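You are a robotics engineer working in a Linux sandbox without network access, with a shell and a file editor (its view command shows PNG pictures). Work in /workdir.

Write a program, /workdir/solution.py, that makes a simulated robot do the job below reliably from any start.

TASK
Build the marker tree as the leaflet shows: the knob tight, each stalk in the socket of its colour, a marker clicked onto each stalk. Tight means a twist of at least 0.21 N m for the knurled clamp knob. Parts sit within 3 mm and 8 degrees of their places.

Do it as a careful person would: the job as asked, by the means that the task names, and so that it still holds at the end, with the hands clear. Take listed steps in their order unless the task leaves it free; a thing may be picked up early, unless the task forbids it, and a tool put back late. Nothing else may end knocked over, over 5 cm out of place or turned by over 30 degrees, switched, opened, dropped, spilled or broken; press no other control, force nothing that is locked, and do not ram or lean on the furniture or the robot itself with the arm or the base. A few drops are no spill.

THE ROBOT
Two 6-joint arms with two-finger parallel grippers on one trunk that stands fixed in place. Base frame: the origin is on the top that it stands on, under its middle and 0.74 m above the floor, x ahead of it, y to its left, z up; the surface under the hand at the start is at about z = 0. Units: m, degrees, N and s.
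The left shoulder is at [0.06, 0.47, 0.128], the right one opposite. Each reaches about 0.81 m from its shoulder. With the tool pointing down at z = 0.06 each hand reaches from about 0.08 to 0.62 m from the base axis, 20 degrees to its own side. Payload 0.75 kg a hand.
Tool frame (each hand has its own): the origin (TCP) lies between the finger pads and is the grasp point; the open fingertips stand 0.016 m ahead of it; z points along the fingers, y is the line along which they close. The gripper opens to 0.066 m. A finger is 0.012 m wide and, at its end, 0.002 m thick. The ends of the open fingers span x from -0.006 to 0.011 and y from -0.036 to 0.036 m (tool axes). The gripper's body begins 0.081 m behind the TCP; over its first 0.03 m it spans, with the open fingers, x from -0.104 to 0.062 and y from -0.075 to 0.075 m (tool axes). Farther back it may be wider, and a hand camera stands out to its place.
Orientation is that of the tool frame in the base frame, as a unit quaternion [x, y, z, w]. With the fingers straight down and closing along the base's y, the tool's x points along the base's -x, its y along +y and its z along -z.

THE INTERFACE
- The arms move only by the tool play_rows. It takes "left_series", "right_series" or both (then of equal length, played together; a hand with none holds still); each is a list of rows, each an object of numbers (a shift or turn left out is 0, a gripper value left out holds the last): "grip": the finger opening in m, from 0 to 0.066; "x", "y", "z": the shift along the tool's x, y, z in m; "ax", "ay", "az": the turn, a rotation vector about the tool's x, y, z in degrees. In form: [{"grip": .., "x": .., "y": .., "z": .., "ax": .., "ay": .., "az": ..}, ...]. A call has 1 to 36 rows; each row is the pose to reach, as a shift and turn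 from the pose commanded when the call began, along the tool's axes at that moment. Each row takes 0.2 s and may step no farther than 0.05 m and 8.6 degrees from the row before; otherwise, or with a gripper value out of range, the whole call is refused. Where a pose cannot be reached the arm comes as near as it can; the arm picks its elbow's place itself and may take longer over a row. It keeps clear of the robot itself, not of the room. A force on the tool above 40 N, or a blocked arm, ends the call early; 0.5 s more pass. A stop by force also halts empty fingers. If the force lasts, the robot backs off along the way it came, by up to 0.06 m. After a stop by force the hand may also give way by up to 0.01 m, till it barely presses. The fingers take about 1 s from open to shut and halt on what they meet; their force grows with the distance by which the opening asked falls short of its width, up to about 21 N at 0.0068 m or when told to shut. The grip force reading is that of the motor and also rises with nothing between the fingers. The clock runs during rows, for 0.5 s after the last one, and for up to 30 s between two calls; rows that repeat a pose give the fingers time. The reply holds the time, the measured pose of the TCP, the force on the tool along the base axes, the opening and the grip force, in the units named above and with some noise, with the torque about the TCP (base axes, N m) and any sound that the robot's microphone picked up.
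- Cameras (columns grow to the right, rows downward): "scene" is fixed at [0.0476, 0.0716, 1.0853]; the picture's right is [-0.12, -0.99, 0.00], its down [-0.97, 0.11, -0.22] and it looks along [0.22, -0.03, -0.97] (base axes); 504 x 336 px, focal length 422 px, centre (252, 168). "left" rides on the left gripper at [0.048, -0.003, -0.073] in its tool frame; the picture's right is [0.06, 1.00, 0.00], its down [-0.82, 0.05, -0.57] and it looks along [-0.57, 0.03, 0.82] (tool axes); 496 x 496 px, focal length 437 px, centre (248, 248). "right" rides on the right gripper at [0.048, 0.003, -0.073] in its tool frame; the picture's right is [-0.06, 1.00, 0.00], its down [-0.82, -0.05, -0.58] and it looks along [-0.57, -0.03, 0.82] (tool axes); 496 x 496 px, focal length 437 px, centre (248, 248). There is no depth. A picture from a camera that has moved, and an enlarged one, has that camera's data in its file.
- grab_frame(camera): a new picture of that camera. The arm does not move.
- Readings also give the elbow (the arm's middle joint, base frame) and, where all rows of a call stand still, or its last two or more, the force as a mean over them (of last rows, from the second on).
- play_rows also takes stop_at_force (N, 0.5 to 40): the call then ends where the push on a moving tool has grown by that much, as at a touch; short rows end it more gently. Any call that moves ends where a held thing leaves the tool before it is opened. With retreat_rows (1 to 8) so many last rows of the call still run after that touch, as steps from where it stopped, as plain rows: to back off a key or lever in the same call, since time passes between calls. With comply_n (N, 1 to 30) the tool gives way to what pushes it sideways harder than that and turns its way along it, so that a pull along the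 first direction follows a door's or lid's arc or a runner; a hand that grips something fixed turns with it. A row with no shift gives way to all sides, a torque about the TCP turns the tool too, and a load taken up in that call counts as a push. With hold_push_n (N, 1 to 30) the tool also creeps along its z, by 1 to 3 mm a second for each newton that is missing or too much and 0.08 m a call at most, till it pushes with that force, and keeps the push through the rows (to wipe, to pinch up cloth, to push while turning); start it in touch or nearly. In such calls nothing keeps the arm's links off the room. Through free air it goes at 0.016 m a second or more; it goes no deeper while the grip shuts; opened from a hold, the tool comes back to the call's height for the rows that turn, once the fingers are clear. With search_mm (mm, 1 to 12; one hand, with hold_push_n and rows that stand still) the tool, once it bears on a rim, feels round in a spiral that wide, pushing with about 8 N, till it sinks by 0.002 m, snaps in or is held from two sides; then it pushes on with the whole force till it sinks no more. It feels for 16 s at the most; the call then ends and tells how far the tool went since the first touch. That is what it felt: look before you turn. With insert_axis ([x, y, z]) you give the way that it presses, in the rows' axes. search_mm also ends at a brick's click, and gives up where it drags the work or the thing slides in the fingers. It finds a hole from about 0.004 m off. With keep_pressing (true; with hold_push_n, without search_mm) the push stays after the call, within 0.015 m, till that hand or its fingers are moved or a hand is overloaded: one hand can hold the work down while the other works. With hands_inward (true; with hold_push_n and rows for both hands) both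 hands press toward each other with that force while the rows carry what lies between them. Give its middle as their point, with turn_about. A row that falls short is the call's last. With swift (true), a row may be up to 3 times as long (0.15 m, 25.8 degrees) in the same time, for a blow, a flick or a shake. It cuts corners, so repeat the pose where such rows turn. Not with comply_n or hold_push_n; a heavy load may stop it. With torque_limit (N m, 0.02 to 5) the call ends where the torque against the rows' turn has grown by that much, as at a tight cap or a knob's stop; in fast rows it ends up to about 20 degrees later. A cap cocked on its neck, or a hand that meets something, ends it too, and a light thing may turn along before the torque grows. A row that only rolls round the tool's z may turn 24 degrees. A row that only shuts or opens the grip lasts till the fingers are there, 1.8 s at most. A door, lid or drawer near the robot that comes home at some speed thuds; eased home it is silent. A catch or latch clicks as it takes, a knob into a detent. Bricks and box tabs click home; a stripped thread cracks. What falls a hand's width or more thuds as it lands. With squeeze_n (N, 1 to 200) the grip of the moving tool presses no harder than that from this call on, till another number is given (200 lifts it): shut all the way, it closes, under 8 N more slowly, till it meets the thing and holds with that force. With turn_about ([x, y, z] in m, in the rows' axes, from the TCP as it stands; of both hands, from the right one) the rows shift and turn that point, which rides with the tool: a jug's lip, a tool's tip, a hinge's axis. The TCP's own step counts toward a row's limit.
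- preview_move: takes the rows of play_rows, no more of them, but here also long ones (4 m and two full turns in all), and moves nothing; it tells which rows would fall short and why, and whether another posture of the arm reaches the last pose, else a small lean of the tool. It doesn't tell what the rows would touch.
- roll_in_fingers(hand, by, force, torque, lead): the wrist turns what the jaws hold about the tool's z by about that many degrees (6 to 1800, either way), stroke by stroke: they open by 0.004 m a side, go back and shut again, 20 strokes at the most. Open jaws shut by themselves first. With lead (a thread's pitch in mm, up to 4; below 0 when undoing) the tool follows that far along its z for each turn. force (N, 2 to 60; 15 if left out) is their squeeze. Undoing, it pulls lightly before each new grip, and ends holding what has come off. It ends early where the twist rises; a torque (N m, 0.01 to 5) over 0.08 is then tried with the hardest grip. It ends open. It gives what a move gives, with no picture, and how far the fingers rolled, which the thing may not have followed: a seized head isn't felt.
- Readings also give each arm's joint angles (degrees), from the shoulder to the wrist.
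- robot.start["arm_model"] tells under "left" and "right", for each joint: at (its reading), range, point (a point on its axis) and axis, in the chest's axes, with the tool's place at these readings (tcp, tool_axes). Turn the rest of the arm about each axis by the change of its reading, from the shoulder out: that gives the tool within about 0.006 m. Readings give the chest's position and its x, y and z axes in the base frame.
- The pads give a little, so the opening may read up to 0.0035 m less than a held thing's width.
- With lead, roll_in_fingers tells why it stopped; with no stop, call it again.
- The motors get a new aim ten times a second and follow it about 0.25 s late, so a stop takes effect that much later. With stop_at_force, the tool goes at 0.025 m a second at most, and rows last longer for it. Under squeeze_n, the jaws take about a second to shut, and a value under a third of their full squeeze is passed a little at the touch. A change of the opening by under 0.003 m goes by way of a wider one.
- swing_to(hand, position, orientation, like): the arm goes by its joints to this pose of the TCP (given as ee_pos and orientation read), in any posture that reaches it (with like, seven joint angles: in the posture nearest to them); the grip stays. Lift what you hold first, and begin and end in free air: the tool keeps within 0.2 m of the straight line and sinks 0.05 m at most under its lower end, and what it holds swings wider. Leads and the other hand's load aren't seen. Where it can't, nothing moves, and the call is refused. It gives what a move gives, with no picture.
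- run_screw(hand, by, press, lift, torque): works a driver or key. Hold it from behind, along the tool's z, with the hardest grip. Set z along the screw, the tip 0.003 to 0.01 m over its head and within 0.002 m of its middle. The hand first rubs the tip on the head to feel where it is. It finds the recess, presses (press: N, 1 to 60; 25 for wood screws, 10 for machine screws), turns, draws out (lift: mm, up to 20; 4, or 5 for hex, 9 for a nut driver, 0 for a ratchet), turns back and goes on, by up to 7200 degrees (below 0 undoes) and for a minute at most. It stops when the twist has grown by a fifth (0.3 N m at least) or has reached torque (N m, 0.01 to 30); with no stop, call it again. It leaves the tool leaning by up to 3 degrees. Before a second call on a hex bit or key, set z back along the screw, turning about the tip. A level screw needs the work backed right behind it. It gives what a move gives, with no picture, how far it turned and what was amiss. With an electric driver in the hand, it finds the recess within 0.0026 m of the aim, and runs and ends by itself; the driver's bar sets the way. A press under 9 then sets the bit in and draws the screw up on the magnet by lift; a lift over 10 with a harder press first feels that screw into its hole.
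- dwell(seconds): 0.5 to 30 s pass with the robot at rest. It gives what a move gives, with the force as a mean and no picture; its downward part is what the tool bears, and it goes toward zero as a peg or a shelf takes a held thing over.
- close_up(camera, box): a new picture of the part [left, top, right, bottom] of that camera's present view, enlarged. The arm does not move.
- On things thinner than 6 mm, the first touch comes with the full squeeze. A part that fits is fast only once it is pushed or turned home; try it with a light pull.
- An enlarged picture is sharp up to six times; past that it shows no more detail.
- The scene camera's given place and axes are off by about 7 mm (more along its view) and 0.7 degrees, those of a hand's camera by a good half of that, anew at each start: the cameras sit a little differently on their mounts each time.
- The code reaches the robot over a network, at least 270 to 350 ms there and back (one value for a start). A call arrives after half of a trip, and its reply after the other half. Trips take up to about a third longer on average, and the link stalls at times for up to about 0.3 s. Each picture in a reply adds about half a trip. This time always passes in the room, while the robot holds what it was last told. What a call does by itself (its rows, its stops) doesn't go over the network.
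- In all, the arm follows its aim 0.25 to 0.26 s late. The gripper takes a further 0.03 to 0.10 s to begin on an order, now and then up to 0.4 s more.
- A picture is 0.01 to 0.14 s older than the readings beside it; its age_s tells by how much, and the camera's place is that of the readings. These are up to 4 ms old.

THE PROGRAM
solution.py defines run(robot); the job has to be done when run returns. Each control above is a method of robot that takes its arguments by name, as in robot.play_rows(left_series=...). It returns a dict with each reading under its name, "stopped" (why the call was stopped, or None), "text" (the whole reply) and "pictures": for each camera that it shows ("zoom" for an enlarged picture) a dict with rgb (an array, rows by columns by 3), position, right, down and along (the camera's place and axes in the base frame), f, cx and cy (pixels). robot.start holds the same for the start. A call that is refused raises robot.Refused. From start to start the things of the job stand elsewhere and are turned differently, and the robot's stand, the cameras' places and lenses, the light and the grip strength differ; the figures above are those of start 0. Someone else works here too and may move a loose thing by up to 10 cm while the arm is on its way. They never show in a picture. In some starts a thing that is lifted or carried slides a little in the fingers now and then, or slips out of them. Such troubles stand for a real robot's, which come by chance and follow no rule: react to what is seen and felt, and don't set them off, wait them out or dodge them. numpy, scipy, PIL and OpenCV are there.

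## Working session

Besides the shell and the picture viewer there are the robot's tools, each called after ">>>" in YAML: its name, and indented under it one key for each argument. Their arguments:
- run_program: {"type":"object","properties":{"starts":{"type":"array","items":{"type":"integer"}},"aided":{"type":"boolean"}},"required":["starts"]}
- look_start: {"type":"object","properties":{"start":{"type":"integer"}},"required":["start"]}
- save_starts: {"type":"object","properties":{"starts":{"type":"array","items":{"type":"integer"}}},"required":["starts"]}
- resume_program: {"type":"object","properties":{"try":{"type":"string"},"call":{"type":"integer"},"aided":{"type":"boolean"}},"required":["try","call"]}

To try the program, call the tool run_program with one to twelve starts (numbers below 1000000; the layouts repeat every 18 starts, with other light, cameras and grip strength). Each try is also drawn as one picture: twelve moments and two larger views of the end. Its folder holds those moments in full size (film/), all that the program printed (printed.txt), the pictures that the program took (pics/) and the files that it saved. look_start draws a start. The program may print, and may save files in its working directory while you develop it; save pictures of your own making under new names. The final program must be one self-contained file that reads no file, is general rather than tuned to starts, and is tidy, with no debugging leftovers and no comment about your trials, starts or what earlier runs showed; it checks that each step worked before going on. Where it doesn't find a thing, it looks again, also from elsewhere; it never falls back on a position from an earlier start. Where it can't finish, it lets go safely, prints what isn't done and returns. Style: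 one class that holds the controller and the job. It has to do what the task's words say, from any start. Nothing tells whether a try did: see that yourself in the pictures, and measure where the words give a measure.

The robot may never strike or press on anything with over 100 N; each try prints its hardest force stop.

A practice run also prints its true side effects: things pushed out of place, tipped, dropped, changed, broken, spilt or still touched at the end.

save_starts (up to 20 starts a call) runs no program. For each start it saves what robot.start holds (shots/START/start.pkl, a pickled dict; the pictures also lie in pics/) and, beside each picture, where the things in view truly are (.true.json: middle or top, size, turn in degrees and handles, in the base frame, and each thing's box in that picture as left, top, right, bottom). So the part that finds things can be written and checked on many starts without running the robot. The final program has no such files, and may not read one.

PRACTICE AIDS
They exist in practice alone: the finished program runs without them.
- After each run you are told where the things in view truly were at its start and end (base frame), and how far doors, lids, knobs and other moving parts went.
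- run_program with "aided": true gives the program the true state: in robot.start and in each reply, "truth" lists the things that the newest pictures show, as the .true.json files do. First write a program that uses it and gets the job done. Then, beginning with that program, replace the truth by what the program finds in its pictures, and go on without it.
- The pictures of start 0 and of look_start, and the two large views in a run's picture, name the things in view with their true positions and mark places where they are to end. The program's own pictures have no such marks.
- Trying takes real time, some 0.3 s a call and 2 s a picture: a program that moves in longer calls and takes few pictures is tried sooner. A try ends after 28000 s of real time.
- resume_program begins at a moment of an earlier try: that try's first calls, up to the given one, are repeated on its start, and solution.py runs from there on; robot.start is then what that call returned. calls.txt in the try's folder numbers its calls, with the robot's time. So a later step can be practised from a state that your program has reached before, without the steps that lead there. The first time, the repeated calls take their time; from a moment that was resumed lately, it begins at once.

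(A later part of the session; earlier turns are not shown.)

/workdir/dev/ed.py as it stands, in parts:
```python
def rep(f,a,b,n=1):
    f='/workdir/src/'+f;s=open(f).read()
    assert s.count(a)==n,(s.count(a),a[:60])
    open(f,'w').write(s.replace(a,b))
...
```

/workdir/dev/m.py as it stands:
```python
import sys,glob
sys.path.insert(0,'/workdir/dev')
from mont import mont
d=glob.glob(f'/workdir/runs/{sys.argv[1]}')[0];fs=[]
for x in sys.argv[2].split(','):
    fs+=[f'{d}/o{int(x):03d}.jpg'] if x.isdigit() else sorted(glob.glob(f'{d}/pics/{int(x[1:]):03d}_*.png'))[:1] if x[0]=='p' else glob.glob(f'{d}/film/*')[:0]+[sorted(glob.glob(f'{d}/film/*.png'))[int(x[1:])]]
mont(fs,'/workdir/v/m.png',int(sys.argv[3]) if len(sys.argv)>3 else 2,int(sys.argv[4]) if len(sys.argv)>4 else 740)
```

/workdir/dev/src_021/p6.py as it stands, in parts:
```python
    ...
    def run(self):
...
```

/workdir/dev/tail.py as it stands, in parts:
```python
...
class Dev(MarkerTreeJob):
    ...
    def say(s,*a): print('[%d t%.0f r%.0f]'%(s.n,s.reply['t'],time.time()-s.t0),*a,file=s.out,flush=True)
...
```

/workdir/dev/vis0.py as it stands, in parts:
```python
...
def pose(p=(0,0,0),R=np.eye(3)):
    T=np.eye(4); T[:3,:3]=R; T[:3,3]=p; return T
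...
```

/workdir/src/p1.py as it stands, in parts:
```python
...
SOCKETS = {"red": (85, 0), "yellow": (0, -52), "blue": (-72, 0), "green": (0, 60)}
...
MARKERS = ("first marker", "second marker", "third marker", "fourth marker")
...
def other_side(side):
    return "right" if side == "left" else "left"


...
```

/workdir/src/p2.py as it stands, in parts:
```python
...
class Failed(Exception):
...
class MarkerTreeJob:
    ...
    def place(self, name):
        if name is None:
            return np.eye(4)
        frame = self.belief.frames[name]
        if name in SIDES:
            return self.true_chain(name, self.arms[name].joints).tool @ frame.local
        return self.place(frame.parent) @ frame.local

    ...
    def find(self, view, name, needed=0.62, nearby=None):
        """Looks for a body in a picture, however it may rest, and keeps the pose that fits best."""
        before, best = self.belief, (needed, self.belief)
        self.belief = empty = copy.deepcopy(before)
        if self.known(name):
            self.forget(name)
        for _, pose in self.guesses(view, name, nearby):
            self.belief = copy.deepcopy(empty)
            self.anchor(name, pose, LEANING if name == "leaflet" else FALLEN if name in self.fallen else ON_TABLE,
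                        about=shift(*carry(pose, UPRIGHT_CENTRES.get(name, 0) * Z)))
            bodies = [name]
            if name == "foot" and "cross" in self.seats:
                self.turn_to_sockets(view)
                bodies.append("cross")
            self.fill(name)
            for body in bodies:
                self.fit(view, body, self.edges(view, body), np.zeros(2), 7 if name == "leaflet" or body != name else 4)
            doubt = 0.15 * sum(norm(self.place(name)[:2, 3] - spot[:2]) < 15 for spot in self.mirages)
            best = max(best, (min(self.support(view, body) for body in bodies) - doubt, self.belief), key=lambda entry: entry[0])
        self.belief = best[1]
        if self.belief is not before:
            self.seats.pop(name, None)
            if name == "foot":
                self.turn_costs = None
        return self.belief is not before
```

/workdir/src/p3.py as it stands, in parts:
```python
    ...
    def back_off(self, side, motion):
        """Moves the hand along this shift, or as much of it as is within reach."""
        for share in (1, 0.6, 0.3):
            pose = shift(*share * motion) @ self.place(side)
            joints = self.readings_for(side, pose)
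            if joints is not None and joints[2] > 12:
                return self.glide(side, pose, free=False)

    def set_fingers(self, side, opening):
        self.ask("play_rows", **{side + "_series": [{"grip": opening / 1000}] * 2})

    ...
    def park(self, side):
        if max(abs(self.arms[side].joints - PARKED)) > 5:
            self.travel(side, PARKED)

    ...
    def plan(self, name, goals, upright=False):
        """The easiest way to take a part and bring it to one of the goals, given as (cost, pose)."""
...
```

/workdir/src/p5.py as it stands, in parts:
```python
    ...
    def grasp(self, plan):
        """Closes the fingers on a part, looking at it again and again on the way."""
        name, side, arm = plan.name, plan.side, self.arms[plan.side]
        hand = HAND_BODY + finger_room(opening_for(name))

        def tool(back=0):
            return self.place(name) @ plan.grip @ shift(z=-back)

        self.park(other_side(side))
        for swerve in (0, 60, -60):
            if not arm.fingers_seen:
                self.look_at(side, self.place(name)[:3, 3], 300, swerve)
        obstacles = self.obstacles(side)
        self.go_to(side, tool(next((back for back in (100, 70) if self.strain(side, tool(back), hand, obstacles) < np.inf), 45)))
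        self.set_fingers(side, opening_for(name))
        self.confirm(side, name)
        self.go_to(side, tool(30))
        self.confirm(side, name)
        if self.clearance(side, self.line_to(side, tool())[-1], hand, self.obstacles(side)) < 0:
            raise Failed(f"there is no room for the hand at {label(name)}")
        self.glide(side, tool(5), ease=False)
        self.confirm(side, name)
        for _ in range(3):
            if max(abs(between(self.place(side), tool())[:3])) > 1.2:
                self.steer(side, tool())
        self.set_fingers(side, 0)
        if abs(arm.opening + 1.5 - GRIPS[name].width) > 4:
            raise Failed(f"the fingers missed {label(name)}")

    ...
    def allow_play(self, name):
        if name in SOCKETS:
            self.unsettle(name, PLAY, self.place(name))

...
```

>>> run_program:
  starts: [41,43,35,34,33,29,31,22]
  aided: true

```text
start 41: the program ran to its end; ended at 1009 s after 458 calls; force stops 0; side effects: none; picture: runs/022_start41/film.png
truly, at the start (base frame, m): marker foot middle [0.34, -0.057, 0.038], turned -80.0 degrees; marker cross middle [0.111, 0.291, 0.011], turned -150.0 degrees; thick washer middle [0.336, 0.105, 0.005], turned -112.0 degrees; marker stalk middle [0.262, -0.336, 0.04], turned -86.0 degrees; marker stalk middle [0.254, -0.232, 0.07], turned -86.0 degrees; marker stalk middle [0.266, -0.388, 0.06], turned -86.0 degrees; marker stalk middle [0.258, -0.284, 0.05], turned -86.0 degrees; knurled clamp knob middle [0.09, -0.03, 0.008], turned 37.0 degrees; reflecting marker middle [0.388, -0.16, 0.016], turned 76.0 degrees; reflecting marker middle [0.217, -0.038, 0.016], turned -167.0 degrees; reflecting marker middle [0.011, -0.214, 0.016], turned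 163.0 degrees; reflecting marker middle [0.407, -0.368, 0.016], turned -72.0 degrees; marker rack middle [0.228, -0.313, 0.01], turned -86.0 degrees; tape measure middle [0.575, -0.525, 0.033], turned -70.0 degrees; pencil middle [0.595, 0.425, 0.004], turned -78.0 degrees
truly, at the end (base frame, m): marker foot middle [0.338, -0.059, 0.038], turned -78.0 degrees; marker cross middle [0.343, -0.065, 0.061], turned -79.0 degrees; marker stalk middle [0.354, -0.142, 0.089], turned 71.0 degrees; marker stalk middle [0.396, -0.047, 0.119], turned -124.0 degrees; marker stalk middle [0.324, 0.012, 0.109], turned -33.0 degrees; marker stalk middle [0.287, -0.069, 0.099], turned 26.0 degrees; knurled clamp knob middle [0.338, -0.059, 0.077], turned -156.0 degrees; reflecting marker middle [0.397, -0.047, 0.193], turned 2.0 degrees; reflecting marker middle [0.354, -0.142, 0.133], turned -156.0 degrees; reflecting marker middle [0.324, 0.012, 0.173], turned 39.0 degrees; reflecting marker middle [0.287, -0.069, 0.153], turned -90.0 degrees; marker rack middle [0.227, -0.311, 0.01], turned -85.0 degrees; tape measure middle [0.575, -0.525, 0.033], turned -70.0 degrees
Trouble with the cross on the foot: the third marker is not where it was.
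Trouble with the cross on the foot: the arm was stopped in row 10 (left hand): the held thing left the tool; the commanded pose is now the measured one.
Trouble with the cross on the foot: the cross did not go home.
The knob holds a twist of 0.36 N m.
The marker tree is built.

start 43: the program ran to its end; ended at 1017 s after 445 calls; force stops 0; side effects: none; picture: runs/022_start43/film.png
truly, at the start (base frame, m): marker foot middle [0.196, 0.006, 0.038], turned -85.0 degrees; marker cross middle [0.173, 0.311, 0.011], turned -74.0 degrees; thick washer middle [0.363, 0.191, 0.005], turned -49.0 degrees; marker stalk middle [0.18, -0.216, 0.04], turned -88.0 degrees; marker stalk middle [0.176, -0.112, 0.07], turned -88.0 degrees; marker stalk middle [0.182, -0.268, 0.06], turned -88.0 degrees; marker stalk middle [0.178, -0.164, 0.05], turned -88.0 degrees; knurled clamp knob middle [0.311, -0.128, 0.008], turned 167.0 degrees; reflecting marker middle [0.089, -0.009, 0.016], turned -166.0 degrees; reflecting marker middle [0.334, -0.072, 0.016], turned -77.0 degrees; reflecting marker middle [0.361, -0.349, 0.016], turned 9.0 degrees; reflecting marker middle [0.005, -0.179, 0.011], turned -85.0 degrees; leaflet middle [0.509, 0.143, 0.133], turned -87.0 degrees; marker rack middle [0.147, -0.192, 0.01], turned -88.0 degrees; tape measure middle [0.525, -0.475, 0.033], turned -70.0 degrees
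truly, at the end (base frame, m): marker foot middle [0.195, 0.002, 0.038], turned -85.0 degrees; marker cross middle [0.2, -0.005, 0.061], turned -85.0 degrees; thick washer middle [0.195, 0.002, 0.064], turned -30.0 degrees; marker stalk middle [0.203, -0.083, 0.089], turned -100.0 degrees; marker stalk middle [0.255, 0.007, 0.119], turned -24.0 degrees; marker stalk middle [0.189, 0.074, 0.109], turned -100.0 degrees; marker stalk middle [0.143, -0.003, 0.099], turned -85.0 degrees; knurled clamp knob middle [0.195, 0.002, 0.077], turned 136.0 degrees; reflecting marker middle [0.143, -0.003, 0.153], turned 139.0 degrees; reflecting marker middle [0.203, -0.083, 0.133], turned -101.0 degrees; reflecting marker middle [0.189, 0.074, 0.173], turned 0.0 degrees; reflecting marker middle [0.255, 0.007, 0.193], turned -11.0 degrees; tape measure middle [0.525, -0.475, 0.033], turned -70.0 degrees; pencil middle [0.545, 0.475, 0.004], turned -78.0 degrees; masking tape middle [0.535, -0.73, 0.013], turned -90.0 degrees
The knob holds a twist of 0.33 N m.
The marker tree is built.

start 35: the program ran to its end; ended at 990 s after 459 calls; force stops 0; side effects: none; picture: runs/022_start35/film.png
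truly, at the start (base frame, m): marker foot middle [0.316, -0.074, 0.038], turned 11.0 degrees; marker cross middle [0.122, 0.164, 0.011], turned 36.0 degrees; thick washer middle [0.455, -0.139, 0.005], turned -28.0 degrees; marker stalk middle [0.328, -0.308, 0.04], turned -91.0 degrees; marker stalk middle [0.331, -0.204, 0.07], turned -91.0 degrees; marker stalk middle [0.327, -0.36, 0.06], turned -91.0 degrees; marker stalk middle [0.329, -0.256, 0.05], turned -91.0 degrees; knurled clamp knob middle [0.443, 0.006, 0.008], turned -148.0 degrees; reflecting marker middle [0.457, -0.256, 0.016], turned 142.0 degrees; reflecting marker middle [0.404, -0.356, 0.016], turned 69.0 degrees; reflecting marker middle [0.194, -0.198, 0.016], turned -115.0 degrees; reflecting marker middle [0.129, -0.004, 0.016], turned 54.0 degrees; marker rack middle [0.296, -0.281, 0.01], turned -91.0 degrees; pencil middle [0.645, 0.425, 0.004], turned -78.0 degrees; tape measure middle [0.625, -0.525, 0.033], turned -70.0 degrees
truly, at the end (base frame, m): marker foot middle [0.314, -0.075, 0.038], turned 12.0 degrees; marker cross middle [0.308, -0.081, 0.061], turned -169.0 degrees; marker stalk middle [0.23, -0.092, 0.089], turned -78.0 degrees; marker stalk middle [0.326, -0.134, 0.119], turned -123.0 degrees; marker stalk middle [0.384, -0.061, 0.109], turned -109.0 degrees; marker stalk middle [0.303, -0.024, 0.099], turned 71.0 degrees; knurled clamp knob middle [0.314, -0.075, 0.077], turned 84.0 degrees; reflecting marker middle [0.23, -0.092, 0.133], turned -147.0 degrees; reflecting marker middle [0.384, -0.061, 0.173], turned 36.0 degrees; reflecting marker middle [0.326, -0.134, 0.193], turned -58.0 degrees; reflecting marker middle [0.304, -0.024, 0.153], turned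 -24.0 degrees; marker rack middle [0.294, -0.281, 0.01], turned -92.0 degrees
Trouble with the washer on the stud: the washer did not go home.
The knob holds a twist of 0.35 N m.
Trouble with the yellow stalk in its socket: the yellow stalk did not go home.
The marker tree is built.

start 34: the program ran to its end; ended at 1031 s after 461 calls; force stops 0; side effects: none; picture: runs/022_start34/film.png
truly, at the start (base frame, m): marker foot middle [0.304, 0.08, 0.038], turned 75.0 degrees; marker cross middle [0.203, 0.304, 0.011], turned 93.0 degrees; thick washer middle [0.387, -0.138, 0.005], turned -32.0 degrees; marker stalk middle [0.212, -0.196, 0.04], turned -90.0 degrees; marker stalk middle [0.212, -0.092, 0.07], turned -90.0 degrees; marker stalk middle [0.212, -0.248, 0.06], turned -90.0 degrees; marker stalk middle [0.212, -0.144, 0.05], turned -90.0 degrees; knurled clamp knob middle [0.289, -0.064, 0.008], turned 55.0 degrees; reflecting marker middle [0.142, 0.04, 0.016], turned 179.0 degrees; reflecting marker middle [0.375, -0.189, 0.016], turned 33.0 degrees; reflecting marker middle [0.072, 0.067, 0.016], turned 55.0 degrees; reflecting marker middle [0.143, -0.145, 0.022], turned -48.0 degrees; leaflet middle [0.53, 0.183, 0.133], turned -87.0 degrees; marker rack middle [0.18, -0.17, 0.01], turned -90.0 degrees; tape measure middle [0.575, -0.425, 0.033], turned -70.0 degrees
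truly, at the end (base frame, m): marker foot middle [0.301, 0.083, 0.038], turned 70.0 degrees; marker cross middle [0.303, 0.076, 0.061], turned -108.0 degrees; thick washer middle [0.3, 0.083, 0.064], turned -68.0 degrees; marker stalk middle [0.274, 0.003, 0.089], turned -79.0 degrees; marker stalk middle [0.358, 0.064, 0.119], turned -49.0 degrees; marker stalk middle [0.323, 0.152, 0.109], turned 160.0 degrees; marker stalk middle [0.252, 0.099, 0.099], turned -123.0 degrees; knurled clamp knob middle [0.301, 0.083, 0.077], turned 28.0 degrees; reflecting marker middle [0.274, 0.003, 0.133], turned 162.0 degrees; reflecting marker middle [0.358, 0.064, 0.193], turned 179.0 degrees; reflecting marker middle [0.323, 0.152, 0.173], turned -158.0 degrees; reflecting marker middle [0.252, 0.099, 0.153], turned -21.0 degrees; front plate middle [0.285, -0.91, 0.019], turned -90.0 degrees; plate rest middle [0.285, -0.91, 0.007], turned -90.0 degrees; tape measure middle [0.575, -0.425, 0.033], turned -70.0 degrees; pencil middle [0.595, 0.525, 0.004], turned -78.0 degrees
The knob holds a twist of 0.38 N m.
Trouble with the yellow stalk in its socket: the yellow stalk did not go home.
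Trouble with the blue stalk in its socket: the blue stalk did not go home.
Trouble with a marker on the green stalk: the fourth marker did not go home.
The marker tree is built.

start 33: the program ran to its end; ended at 1017 s after 448 calls; force stops 0; side effects: none; picture: runs/022_start33/film.png
truly, at the start (base frame, m): marker foot middle [0.236, 0.08, 0.038], turned -34.0 degrees; marker cross middle [0.425, 0.303, 0.011], turned -173.0 degrees; thick washer middle [0.284, -0.088, 0.005], turned 1.0 degrees; marker stalk middle [0.269, -0.255, 0.04], turned -70.0 degrees; marker stalk middle [0.233, -0.158, 0.07], turned -70.0 degrees; marker stalk middle [0.287, -0.304, 0.06], turned -70.0 degrees; marker stalk middle [0.251, -0.207, 0.05], turned -70.0 degrees; knurled clamp knob middle [0.361, 0.12, 0.008], turned 70.0 degrees; reflecting marker middle [0.387, -0.147, 0.016], turned 157.0 degrees; reflecting marker middle [0.139, -0.049, 0.016], turned 65.0 degrees; reflecting marker middle [0.409, -0.316, 0.016], turned -63.0 degrees; reflecting marker middle [0.368, -0.204, 0.016], turned 46.0 degrees; leaflet middle [0.583, -0.071, 0.133], turned -90.0 degrees; marker rack middle [0.23, -0.242, 0.01], turned -70.0 degrees
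truly, at the end (base frame, m): marker foot middle [0.235, 0.082, 0.038], turned -35.0 degrees; marker cross middle [0.243, 0.082, 0.061], turned -34.0 degrees; thick washer middle [0.235, 0.082, 0.064], turned 13.0 degrees; marker stalk middle [0.306, 0.035, 0.089], turned 56.0 degrees; marker stalk middle [0.268, 0.132, 0.119], turned -34.0 degrees; marker stalk middle [0.175, 0.122, 0.109], turned 70.0 degrees; marker stalk middle [0.206, 0.039, 0.099], turned 41.0 degrees; knurled clamp knob middle [0.235, 0.082, 0.077], turned 18.0 degrees; reflecting marker middle [0.206, 0.039, 0.153], turned -176.0 degrees; reflecting marker middle [0.306, 0.035, 0.133], turned 92.0 degrees; reflecting marker middle [0.175, 0.122, 0.173], turned 99.0 degrees; reflecting marker middle [0.268, 0.132, 0.193], turned -139.0 degrees; marker rack middle [0.23, -0.245, 0.01], turned -70.0 degrees
The knob holds a twist of 0.31 N m.
Trouble with a marker on the green stalk: the second marker is not where it was.
Trouble with a marker on the green stalk: the second marker has to be taken anew.
The marker tree is built.

start 29: the program ran to its end; ended at 991 s after 454 calls; force stops 0; side effects: none; picture: runs/022_start29/film.png
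truly, at the start (base frame, m): marker foot middle [0.239, 0.049, 0.038], turned 85.0 degrees; marker cross middle [0.22, 0.334, 0.011], turned -19.0 degrees; thick washer middle [0.243, 0.145, 0.005], turned 13.0 degrees; marker stalk middle [0.261, -0.231, 0.04], turned -80.0 degrees; marker stalk middle [0.243, -0.129, 0.07], turned -80.0 degrees; marker stalk middle [0.27, -0.282, 0.06], turned -80.0 degrees; marker stalk middle [0.252, -0.18, 0.05], turned -80.0 degrees; knurled clamp knob middle [0.434, 0.108, 0.008], turned 139.0 degrees; reflecting marker middle [0.374, 0.06, 0.016], turned 33.0 degrees; reflecting marker middle [0.286, 0.206, 0.016], turned -139.0 degrees; reflecting marker middle [0.47, -0.145, 0.016], turned 172.0 degrees; reflecting marker middle [0.357, -0.115, 0.016], turned 91.0 degrees; marker rack middle [0.224, -0.211, 0.01], turned -80.0 degrees; leaflet middle [0.587, 0.143, 0.133], turned -96.0 degrees
truly, at the end (base frame, m): marker foot middle [0.238, 0.05, 0.038], turned 85.0 degrees; marker cross middle [0.232, 0.047, 0.061], turned 175.0 degrees; thick washer middle [0.239, 0.05, 0.064], turned 43.0 degrees; marker stalk middle [0.154, 0.058, 0.089], turned -50.0 degrees; marker stalk middle [0.234, -0.009, 0.119], turned -67.0 degrees; marker stalk middle [0.311, 0.044, 0.109], turned -20.0 degrees; marker stalk middle [0.243, 0.102, 0.099], turned -80.0 degrees; knurled clamp knob middle [0.238, 0.05, 0.077], turned 94.0 degrees; reflecting marker middle [0.243, 0.102, 0.153], turned 88.0 degrees; reflecting marker middle [0.311, 0.044, 0.173], turned 156.0 degrees; reflecting marker middle [0.234, -0.009, 0.193], turned -117.0 degrees; reflecting marker middle [0.154, 0.058, 0.133], turned 86.0 degrees; plate rest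 middle [0.335, -0.91, 0.007], turned -90.0 degrees
Trouble with the cross on the foot: the cross is not where it was.
The knob holds a twist of 0.39 N m.
Trouble with the yellow stalk in its socket: the yellow stalk did not go home.
Trouble with the yellow stalk in its socket: the yellow stalk did not go home.
Trouble with a marker on the blue stalk: the third marker is not where it was.
Trouble with a marker on the green stalk: the fourth marker is not where it was.
The marker tree is built.

start 31: the program ran to its end; ended at 1007 s after 433 calls; force stops 0; side effects: none; picture: runs/022_start31/film.png
truly, at the start (base frame, m): marker foot middle [0.199, 0.024, 0.038], turned 9.0 degrees; marker cross middle [0.248, 0.407, 0.011], turned -105.0 degrees; thick washer middle [0.329, 0.25, 0.005], turned 51.0 degrees; marker stalk middle [0.185, -0.12, 0.07], turned -91.0 degrees; marker stalk middle [0.184, -0.276, 0.06], turned -91.0 degrees; marker stalk middle [0.185, -0.172, 0.05], turned -91.0 degrees; knurled clamp knob middle [0.309, 0.027, 0.008], turned 166.0 degrees; reflecting marker middle [0.302, -0.159, 0.016], turned -165.0 degrees; reflecting marker middle [0.4, -0.174, 0.016], turned 39.0 degrees; reflecting marker middle [0.22, -0.377, 0.016], turned -174.0 degrees; reflecting marker middle [0.353, -0.173, 0.016], turned -92.0 degrees; pencil middle [0.595, 0.525, 0.004], turned -78.0 degrees; marker rack middle [0.152, -0.198, 0.01], turned -91.0 degrees; tape measure middle [0.575, -0.425, 0.033], turned -70.0 degrees; leaflet middle [0.541, 0.022, 0.133], turned -92.0 degrees
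truly, at the end (base frame, m): marker foot middle [0.198, 0.025, 0.038], turned 7.0 degrees; marker cross middle [0.193, 0.021, 0.061], turned -173.0 degrees; thick washer middle [0.198, 0.025, 0.064], turned 116.0 degrees; marker stalk middle [0.114, 0.015, 0.089], turned -38.0 degrees; marker stalk middle [0.206, -0.034, 0.119], turned -47.0 degrees; marker stalk middle [0.27, 0.034, 0.109], turned -131.0 degrees; marker stalk middle [0.192, 0.077, 0.099], turned -97.0 degrees; knurled clamp knob middle [0.198, 0.025, 0.077], turned 30.0 degrees; reflecting marker middle [0.27, 0.034, 0.173], turned -98.0 degrees; reflecting marker middle [0.114, 0.015, 0.133], turned 151.0 degrees; reflecting marker middle [0.206, -0.034, 0.193], turned 163.0 degrees; reflecting marker middle [0.192, 0.077, 0.153], turned -8.0 degrees; front plate middle [0.285, -0.91, 0.019], turned -90.0 degrees; plate rest middle [0.285, -0.91, 0.007], turned -90.0 degrees; tape measure middle [0.575, -0.425, 0.033], turned -70.0 degrees
Trouble with the washer on the stud: the arm was stopped in row 10 (left hand): the held thing left the tool; the commanded pose is now the measured one.
The knob holds a twist of 0.42 N m.
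The marker tree is built.

start 22: the program ran to its end; ended at 1002 s after 434 calls; force stops 0; side effects: none; picture: runs/022_start22/film.png
truly, at the start (base frame, m): marker foot middle [0.159, 0.019, 0.038], turned -98.0 degrees; marker cross middle [0.331, 0.385, 0.011], turned -41.0 degrees; thick washer middle [0.316, 0.042, 0.005], turned -128.0 degrees; marker stalk middle [0.273, -0.236, 0.04], turned -89.0 degrees; marker stalk middle [0.27, -0.132, 0.07], turned -89.0 degrees; marker stalk middle [0.274, -0.287, 0.06], turned -89.0 degrees; marker stalk middle [0.271, -0.184, 0.05], turned -89.0 degrees; knurled clamp knob middle [0.269, -0.048, 0.008], turned -35.0 degrees; reflecting marker middle [0.326, 0.145, 0.016], turned 38.0 degrees; reflecting marker middle [0.39, 0.093, 0.016], turned -8.0 degrees; reflecting marker middle [0.352, -0.084, 0.016], turned 124.0 degrees; reflecting marker middle [0.109, -0.135, 0.016], turned -119.0 degrees; leaflet middle [0.553, 0.015, 0.133], turned -90.0 degrees; marker rack middle [0.239, -0.21, 0.01], turned -89.0 degrees; tape measure middle [0.575, -0.425, 0.033], turned -70.0 degrees
truly, at the end (base frame, m): marker foot middle [0.158, 0.015, 0.038], turned -99.0 degrees; marker cross middle [0.161, 0.008, 0.061], turned -97.0 degrees; thick washer middle [0.158, 0.016, 0.064], turned 146.0 degrees; marker stalk middle [0.147, -0.069, 0.089], turned -66.0 degrees; marker stalk middle [0.217, 0.008, 0.119], turned -98.0 degrees; marker stalk middle [0.166, 0.087, 0.109], turned -96.0 degrees; marker stalk middle [0.106, 0.021, 0.099], turned 5.0 degrees; knurled clamp knob middle [0.158, 0.015, 0.077], turned -52.0 degrees; reflecting marker middle [0.166, 0.087, 0.173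], turned 46.0 degrees; reflecting marker middle [0.106, 0.021, 0.153], turned -14.0 degrees; reflecting marker middle [0.147, -0.069, 0.133], turned 117.0 degrees; reflecting marker middle [0.217, 0.008, 0.193], turned -36.0 degrees; front plate middle [0.285, -0.91, 0.019], turned -90.0 degrees; plate rest middle [0.285, -0.91, 0.007], turned -90.0 degrees; tape measure middle [0.575, -0.425, 0.033], turned -70.0 degrees; pencil middle [0.595, 0.525, 0.004], turned -78.0 degrees
The knob holds a twist of 0.36 N m.
Trouble with the blue stalk in its socket: the blue stalk is not where it was.
The marker tree is built.
```

```bash
cd /workdir; for s in 35 34 29; do echo == $s; grep -E "STEP|PLAN|LINED|LOWERED|FAIL|SEAT" runs/022_start$s/dev.txt | grep -B5 -A5 "stalk did not go home" | cut -c1-150; done
```

```text
== 35
[255 t598 r1122] SEAT red [-0.1 -0.  -0.1 -0.5 -0.1 -0. ]
[255 t598 r1122] STEP the yellow stalk in its socket
[255 t598 r1124] PLAN yellow right 3.2 tilt 0 [ 329.4 -254.4    6.5]
[273 t638 r1184] LINED [ 0.2 -0.1 18.9 -0.3 -0.1 -0.1] open 13.5
[275 t643 r1192] LOWERED [ 0.8  1.6 16.   0.1 -0.2 -0.1] open 13.5 [2.1, 2.9, 12.0]
[276 t643 r1194] FAIL the yellow stalk did not go home
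[277 t646 r1200] STEP the yellow stalk in its socket
[291 t666 r1231] LINED [-0.1  0.4 16.7  0.3  0.   0. ] open 13.5
[297 t674 r1244] LOWERED [ 0.5  0.8  0.8  0.9 -0.4  0.1] open 13.5 [1.4, 2.6, 13.6]
[301 t679 r1253] SEAT yellow [ 0.3  0.2 -0.2  0.1  0.1  0. ]
[301 t679 r1253] STEP the blue stalk in its socket
== 34
[210 t517 r1002] SEAT red [ 0.1 -0.1  1.4  0.1  0.1 -0. ]
[210 t517 r1002] STEP the yellow stalk in its socket
[210 t517 r1003] PLAN yellow right 4.2 tilt 15 [ 215.2 -144.5    6.8]
[232 t565 r1073] LINED [ 1.3 -1.3 17.  -0.3 -0.1  0.1] open 13.3
[234 t568 r1077] LOWERED [ 1.1  0.5 16.1  0.3 -0.2  0.1] open 13.3 [3.4, 9.4, 7.1]
[235 t568 r1078] FAIL the yellow stalk did not go home
[236 t572 r1082] STEP the yellow stalk in its socket
[244 t589 r1109] LINED [-0.1 -0.9 16.6 -0.1  0.1 -0. ] open 13.3
[250 t597 r1126] LOWERED [ 0.6 -0.1  0.7  0.3 -0.  -0.1] open 13.3 [-0.1, 3.9, 13.6]
[254 t602 r1138] SEAT yellow [ 0.2 -0.1 -0.4  0.2 -1.2 -0. ]
[254 t602 r1138] STEP the blue stalk in its socket
[254 t602 r1139] PLAN blue right 7.2 tilt 35 [ 214.7 -248.7    6.7]
[275 t645 r1197] LINED [-0.4  0.6 18.5  0.1 -0.   0. ] open 13.3
[277 t648 r1202] LOWERED [-0.7  1.  16.4  1.  -0.  -0.3] open 13.3 [6.2, 15.5, 2.3]
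[278 t648 r1204] FAIL the blue stalk did not go home
[279 t652 r1209] STEP the blue stalk in its socket
[290 t666 r1227] LINED [ 0.3 -0.2 16.3 -0.3  0.2 -0.2] open 13.3
[296 t674 r1242] LOWERED [ 1.2  2.8 -0.2  0.3 -0.1 -0. ] open 13.3 [2.7, 7.5, 9.7]
[300 t679 r1254] SEAT blue [0.2 0.3 0.7 0.1 0.  0. ]
[300 t679 r1254] STEP the green stalk in its socket
== 29
[219 t511 r968] SEAT red [-0.2  0.  -0.6 -0.7 -0.1 -0. ]
[219 t511 r968] STEP the yellow stalk in its socket
[219 t511 r968] PLAN yellow right 4.1 tilt 15 [ 256.9 -180.2    7. ]
[240 t552 r1017] LINED [ 0.8  0.3 17.2  0.  -0.1 -0.1] open 13.7
[242 t555 r1022] LOWERED [ 0.4  0.8 17.1  0.5  0.1 -0.1] open 13.7 [4.0, 11.4, 5.4]
[243 t555 r1024] FAIL the yellow stalk did not go home
[244 t559 r1030] STEP the yellow stalk in its socket
[254 t574 r1058] LINED [ 0.3 -0.3 19.4 -1.3 -0.  -0.7] open 13.3
[257 t579 r1065] LOWERED [ 0.   0.5 15.6 -0.5 -0.3 -0.3] open 13.3 [3.9, 12.5, 5.7]
[258 t579 r1068] FAIL the yellow stalk did not go home
[259 t583 r1073] STEP the yellow stalk in its socket
[266 t593 r1091] LINED [ 0.3 -0.4 19.8 -0.1 -0.2 -0.1] open 13.3
[272 t603 r1106] LOWERED [-0.3  0.2  1.4  0.5 -0.3  2.1] open 13.3 [4.2, 10.2, 4.9]
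[276 t609 r1118] SEAT yellow [ 0.1 -0.2  0.1 -0.5 -1.  -0. ]
[276 t609 r1118] STEP the blue stalk in its socket
```

```bash
cd /workdir; for s in 41 33 29 22; do echo == $s; grep -E "STEP|PLAN|LINED|LOWERED|FAIL|SEAT|find|GRASP" runs/022_start$s/dev.txt | grep -B3 -A3 -E "FAIL.*(not where|anew|left the tool)" | cut -c1-150; done; cat dev/tru.py
```

```text
== 41
[31 t113 r239] STEP the cross on the foot
[35 t125 r346] PLAN third marker right 8.0 tilt 90 [ 381.7 -163.     6.8]
[38 t160 r375]   find r third marker True [ 388.8 -158.3    0. ] tilt 0 sup 0.84
[38 t160 r375] FAIL the third marker is not where it was
[40 t169 r382] STEP the cross on the foot
[40 t169 r382] PLAN cross left 83.2 tilt 0 [113.3 303.8  -0.2]
[50 t190 r412] GRASP open 17.4 [-0.3 -0.4  0.2  0.1 -0.  -0.1]
[51 t192 r416] FAIL the arm was stopped in row 10 (left hand): the held thing left the tool; the commanded pose is now the measured one
[54 t197 r422] STEP the cross on the foot
[56 t202 r432]   find l cross True [113.1 299.9  -1.9] tilt 1 sup 0.80
[56 t202 r432] PLAN cross left 83.2 tilt 0 [113.1 299.9  -1.9]
== 33
[378 t850 r1516] STEP a marker on the green stalk
[378 t850 r1517] PLAN second marker right 4.2 tilt 35 [ 377.2 -203.5   -0.1]
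[382 t864 r1538]   find r second marker True [ 328.2 -247.3   -0.1] tilt 0 sup 0.91
[382 t864 r1538] FAIL the second marker is not where it was
[384 t874 r1546] STEP a marker on the green stalk
[384 t874 r1546] PLAN second marker right 4.2 tilt 35 [ 328.2 -247.3   -0.1]
[394 t896 r1569] GRASP open 23.2 [-0.2  1.3  0.6  0.   0.2  0.2]
[406 t921 r1598] LINED [-0.2 -0.2  3.1  0.2  0.1 -0.1] open 23.2
[409 t924 r1603] LOWERED [ 1.4  2.6  0.8  0.9 -0.4  0. ] open 23.2 [-0.2, 0.8, 11.0]
[412 t929 r1608] FAIL the second marker has to be taken anew
[414 t934 r1612] STEP inspect
[417 t945 r1631] STEP a marker on the green stalk
[417 t945 r1631] PLAN second marker left 3.0 tilt 25 [400.3 -97.   -0.2]
== 29
[31 t96 r185] STEP the cross on the foot
[34 t102 r302] PLAN cross left 42.2 tilt 0 [220.9 333.5  -0.2]
[39 t142 r333]   find l cross False
[39 t142 r333] FAIL the cross is not where it was
[41 t148 r338] STEP the cross on the foot
[43 t153 r346]   find l cross True [172.  313.9   0.1] tilt 0 sup 0.80
[43 t153 r347] PLAN cross left 42.3 tilt 0 [172.  313.9   0.1]
--
[391 t833 r1461] STEP a marker on the blue stalk
[391 t833 r1462] PLAN third marker left 6.7 tilt 65 [312.9 224.7   6.7]
[394 t843 r1475]   find l third marker True [288.9 206.9  -0. ] tilt 0 sup 0.93
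[394 t843 r1475] FAIL the third marker is not where it was
[396 t851 r1482] STEP a marker on the blue stalk
[396 t851 r1483] PLAN third marker left 1.6 tilt 15 [288.9 206.9  -0. ]
[405 t875 r1510] GRASP open 22.9 [ 0.4 -1.4 -0.3  0.4  0.1  0.6]
--
[420 t902 r1552] STEP a marker on the green stalk
[420 t902 r1553] PLAN fourth marker right 8.4 tilt 60 [ 479.3 -143.9    6.6]
[424 t916 r1567]   find r fourth marker True [ 475.6 -145.8    0.1] tilt 0 sup 0.86
[424 t916 r1567] FAIL the fourth marker is not where it was
[426 t924 r1571] STEP a marker on the green stalk
[426 t924 r1572] PLAN fourth marker right 1.4 tilt 15 [ 475.6 -145.8    0.1]
[435 t938 r1587] GRASP open 22.9 [ 0.1 -0.5 -0.4 -0.4 -0.   0.1]
== 22
[248 t604 r1141] SEAT yellow [-0.2 -0.   2.3  0.5 -0.4  0. ]
[248 t604 r1141] STEP the blue stalk in its socket
[248 t604 r1142] PLAN blue right 4.9 tilt 15 [ 271.8 -291.1    6.7]
[251 t615 r1159] FAIL the blue stalk is not where it was
[253 t622 r1163] STEP the blue stalk in its socket
[264 t629 r1185]   find s blue True [ 274.1 -289.6    6. ] tilt 0 sup 0.91
[264 t629 r1186] PLAN blue right 4.9 tilt 15 [ 274.1 -289.6    6. ]
import sys,pickle,glob,numpy as np
np.set_printoptions(precision=0,suppress=True)
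d=glob.glob(f'/workdir/runs/{sys.argv[1]}')[0];L=pickle.load(open(d+'/log.pkl','rb'))
last={}
for i,(c,kw,r) in enumerate(L):
    for t in r.get('truth') or []:
        n=t['name']
        if len(sys.argv)>2 and not any(k in n for k in sys.argv[2:]): continue
        p=np.array(t['centre'])*1000;key=n
        o=last.setdefault(n,[])
        if not any(np.linalg.norm(p-q)<3 for q in o):
            o.append(p)
            if p[2]<(30 if 'foot' not in n else 99) : print(i,n,p,'yaw',t['yaw'],'tilt',t['tilt'])
```

```bash
cd /workdir; awk -F'[[ ]' '$2>=392 && $2<=400' runs/022_start33/dev.txt | cut -c1-170; echo; awk -F'[[ ]' '$2>=249 && $2<=251' runs/022_start22/dev.txt | cut -c1-170; python3 dev/m.py 022_start22 251 1 700
```

```text
[392 t892 r1566]   see r second marker True sup 0.95 chi 1 [-0.3 -0.1 -0.2  0.   0.  -0. ] [ 328.2 -247.3   -0.2]
[393 t895 r1568] steer [-2.9  0.4 -4.8 -0.1 -0.1  0.1] -> [-0.7 -1.1 -0.9 -0.  -0.2 -0.3]
[394 t896 r1569] GRASP open 23.2 [-0.2  1.3  0.6  0.   0.2  0.2]
[395 t899 r1572] move r 6 q [  29.7   25.9   94.5   18.6   93.  -152. ] err [-0.05 -0.15 -0.12  0.34 -0.18 -0.22] [1.  1.5 1.2]
[396 t899 r1574]   see r second marker True sup 0.77 chi 1 [-0.7  0.2 -0.6  0.6  2.1  0. ] [ 328.3 -243.8   28.6]
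[396 t899 r1574]   see r second marker True sup 0.77 chi 0 [-0.7  0.2 -0.6  0.6  2.2  0. ] [ 328.3 -243.8   28.6]
[398 t911 r1586] move r 1 q [ 57.8  21.8  96.7 -36.   50.8  82.9] err [ 0.16  0.05 -0.13 -0.4   0.09  0.26] [0.2 1.  0.8]
[399 t911 r1588]   see r second marker True sup 0.93 chi 0 [ 0.1 -0.   0.1 -0.1 -0.1 -0. ] [400.  -99.7  45.8]
[400 t914 r1590] move r 3 q [ 57.8  24.7  98.5 -39.   47.1  87.2] err [ 0.14  0.05 -0.23  0.18  0.33 -0.22] [-0.7  0.8  0.5]

[249 t614 r1153] move r 3 q [ 26.2 -20.5 128.4  15.1  64.8 -68.3] err [-0.27 -0.23 -0.    0.17  0.12 -0.2 ] [ 0.1 -0.7  1.2]
[251 t615 r1157]   see r rack True sup 0.72 chi 9 [-0.9  1.2  1.9 -0.1  0.1 -0.3] [ 237.2 -213.8    0.2]
[251 t615 r1157]   see r blue False sup 0.29 chi 21 [ 0. -0.  0. -0.  0. -0.] [ 271.9 -291.2    6.8]
[251 t615 r1157]   see r green True sup 0.76 chi 3 [-0.6 -0.1 -0.3  0.1 -0.   0. ] [ 267.9 -134.6    6.7]
[251 t615 r1158]   see r rack True sup 0.69 chi 10 [-0.7  1.4  2.3 -0.2 -0.1 -0.1] [ 238.7 -213.1    0.2]
[251 t615 r1158]   see r blue False sup -1.00 chi 82 [-0.  0.  0.  0.  0. -0.] [ 273.2 -290.6    6.8]
[251 t615 r1158]   see r green True sup 0.77 chi 8 [-1.7 -0.2 -0.9  0.1 -0.2  0. ] [ 269.1 -131.6    6.7]
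[251 t615 r1159] FAIL the blue stalk is not where it was
```

View /workdir/v/m.png

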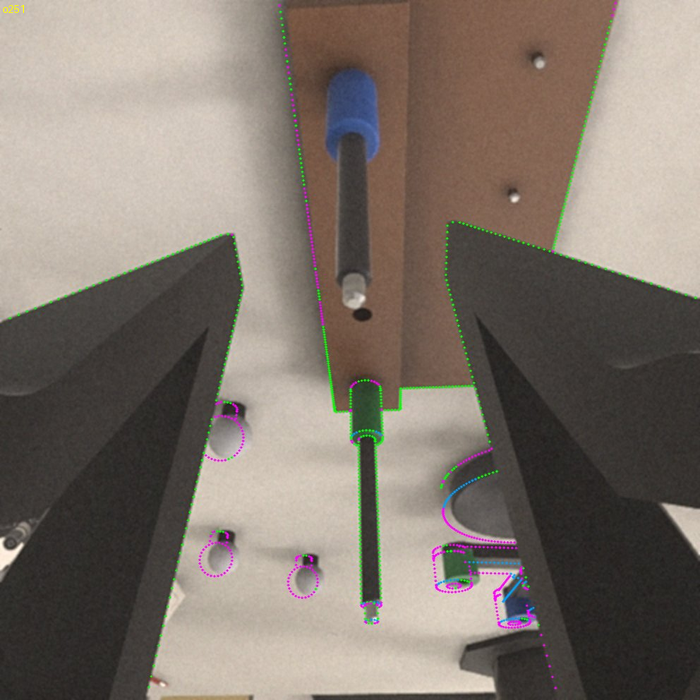

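```bash
cd /workdir; grep -nE "STEP|PLAN|LINED|LOWERED|FAIL|SEAT|find|GRASP|play_rows|move" runs/022_start31/dev.txt | grep -B4 -A12 -E "FAIL.*left the tool" | cut -c1-190; python3 dev/tru.py 022_start31 washer | tail; python3 dev/tru.py 022_start41 cross | tail -5; grep -h "play_rows" runs/02[0-2]_start*/dev.txt | grep -oE "heard: [a-z ]+|slid[a-z ]*|left the tool" | sort | uniq -c
```

```text
136:[67 t205 r434] move l 1 q [ 39.    8.1 116.8   1.8  53.8  -6.7] err [-0.09 -0.27 -0.17 -0.16  0.15  0.28] [1.4 0.2 2.4]
139:[69 t208 r439] move l 3 q [ 39.1  10.9 118.6   1.7  48.9  -6.6] err [-0.16  0.01 -0.01  0.09 -0.05  0.  ] [0.7 0.4 0. ]
143:[72 t212 r446] GRASP open 26.6 [ 0.3 -0.   0.4  0.1  0.  -0.4]
144:[73 t215 r449] play_rows stopped in row 10 (left hand): the held thing left the tool; the commanded pose is now the measured one stopped in row 10 (left hand): the held thing left the to
145:[73 t215 r449] FAIL the arm was stopped in row 10 (left hand): the held thing left the tool; the commanded pose is now the measured one
146:[76 t220 r456] move l 5 q [ 39.1   3.5 113.4   1.6  61.4  -6.8] err [ 0.1   0.11 -0.03 -0.02 -0.05  0.05] [-0.1 -0.6 -0.5]
147:[76 t220 r456] STEP the washer on the stud
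149:[77 t223 r460] move l 1 q [ 39.2 -47.3 138.7   1.7  67.4  -1.1] err [-0.25  0.27  0.11  0.29 -0.34 -0.37] [ 0.7 -0.7 -1.2]
153:[78 t223 r465]   find l washer True [329.3 252.7  -1. ] tilt 3 sup 0.79
154:[78 t223 r466] PLAN washer left 5.9 tilt 15 [329.3 252.7  -1. ]
155:[79 t232 r475] move l 1 q [  29.3    3.1  109.5   13.8   69.  -110.9] err [ 0.24 -0.19  0.13  0.12  0.11  0.35] [-2.  -1.1  0.6]
158:[82 t236 r484] move l 1 q [  31.4    9.5  115.9   16.2   57.7 -112.2] err [ 0.31  0.32 -0.08  0.01 -0.37  0.16] [ 0.  -2.1 -1.7]
161:[84 t239 r489] move l 3 q [  32.    12.4  117.4   17.5   54.  -113.1] err [-0.03 -0.18  0.35 -0.04 -0.28 -0.35] [-0.6  0.9 -0.4]
165:[87 t243 r498] GRASP open 26.6 [-0.1  0.7  0.7  0.  -0.  -0.5]
166:[88 t246 r503] move l 6 q [  32.3    9.5  116.    16.6   58.2 -111.8] err [ 0.04 -0.09  0.    0.01 -0.02  0.22] [-0.  -0.3  0.5]
169:[90 t253 r518] move l 3 q [73.9 12.5 93.2 -1.1 57.2  8.6] err [-0.04 -0.02  0.29  0.08  0.03  0.1 ] [-0.3  1.5 -1.6]
174:[92 t257 r528] move l 3 q [73.9 13.4 96.9 -1.5 52.2  9. ] err [-0.    0.18 -0.29 -0.08  0.34  0.1 ] [ 0.3 -0.2 -0.1]
0 thick washer [329. 250.   5.] yaw 51.0 tilt 0
0 marker cross [111. 291.  11.] yaw -150.0 tilt 0
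     58 heard: snap
      8 left the tool
```

```bash
cd /workdir; export PYTHONPATH=$PYTHONPATH:/workdir/dev; cp -r src dev/src_022; cat dev/jall.py; cat dev/lib.py | head -30; python3 - <<'E'
from ed import *
rep('p5.py','''        self.park(other_side(side))
        for swerve in (0, 60, -60):
''','''        self.park(other_side(side))
        self.allow_play(name)
        for swerve in (0, 60, -60):
''')
rep('p2.py','''            doubt = 0.15 * sum(norm(self.place(name)[:2, 3] - spot[:2]) < 15 for spot in self.mirages)
''','''            doubt = (0.15 * sum(norm(self.place(name)[:2, 3] - spot[:2]) < 15 for spot in self.mirages)
                     + 0.06 * (name in MARKERS and name not in self.fallen and pose[2, 2] < 0.7))
''')
E
cat > dev/jdrop.py <<'E'
def job(d):
    rng=np.random.default_rng(int(abs(d.robot.start['right_ee_pos'][0])*1e4)+int(d.robot.start['pictures']['scene']['rgb'].sum())%1000)
    low=set(rng.choice(list(SOCKETS),2,replace=False))|set(rng.choice(MARKERS,1))|{'knob'}
    high={rng.choice([n for n in (*MARKERS,*SOCKETS,'washer') if n not in low])}
    d.say('DROPS',low,high)
    def drop(side):
        d.say('FORCED',d.arms[side].held,d.place(d.arms[side].held)[:3,3]);d.set_fingers(side,d.arms[side].opening+12);d.set_fingers(side,0);raise Failed('forced drop')
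    take,confirm=Dev.take,Dev.confirm
    def t(s,plan):
        take(s,plan)
        if plan.name in low: low.discard(plan.name);drop(plan.side)
        if plan.name in high:
            high.discard(plan.name);s.back_off(plan.side,70*Z);drop(plan.side)
    Dev.take=t
    d.run()
E
dev/build.sh jdrop && echo ok
```

```text
def job(d):
    d.run()
ok
```

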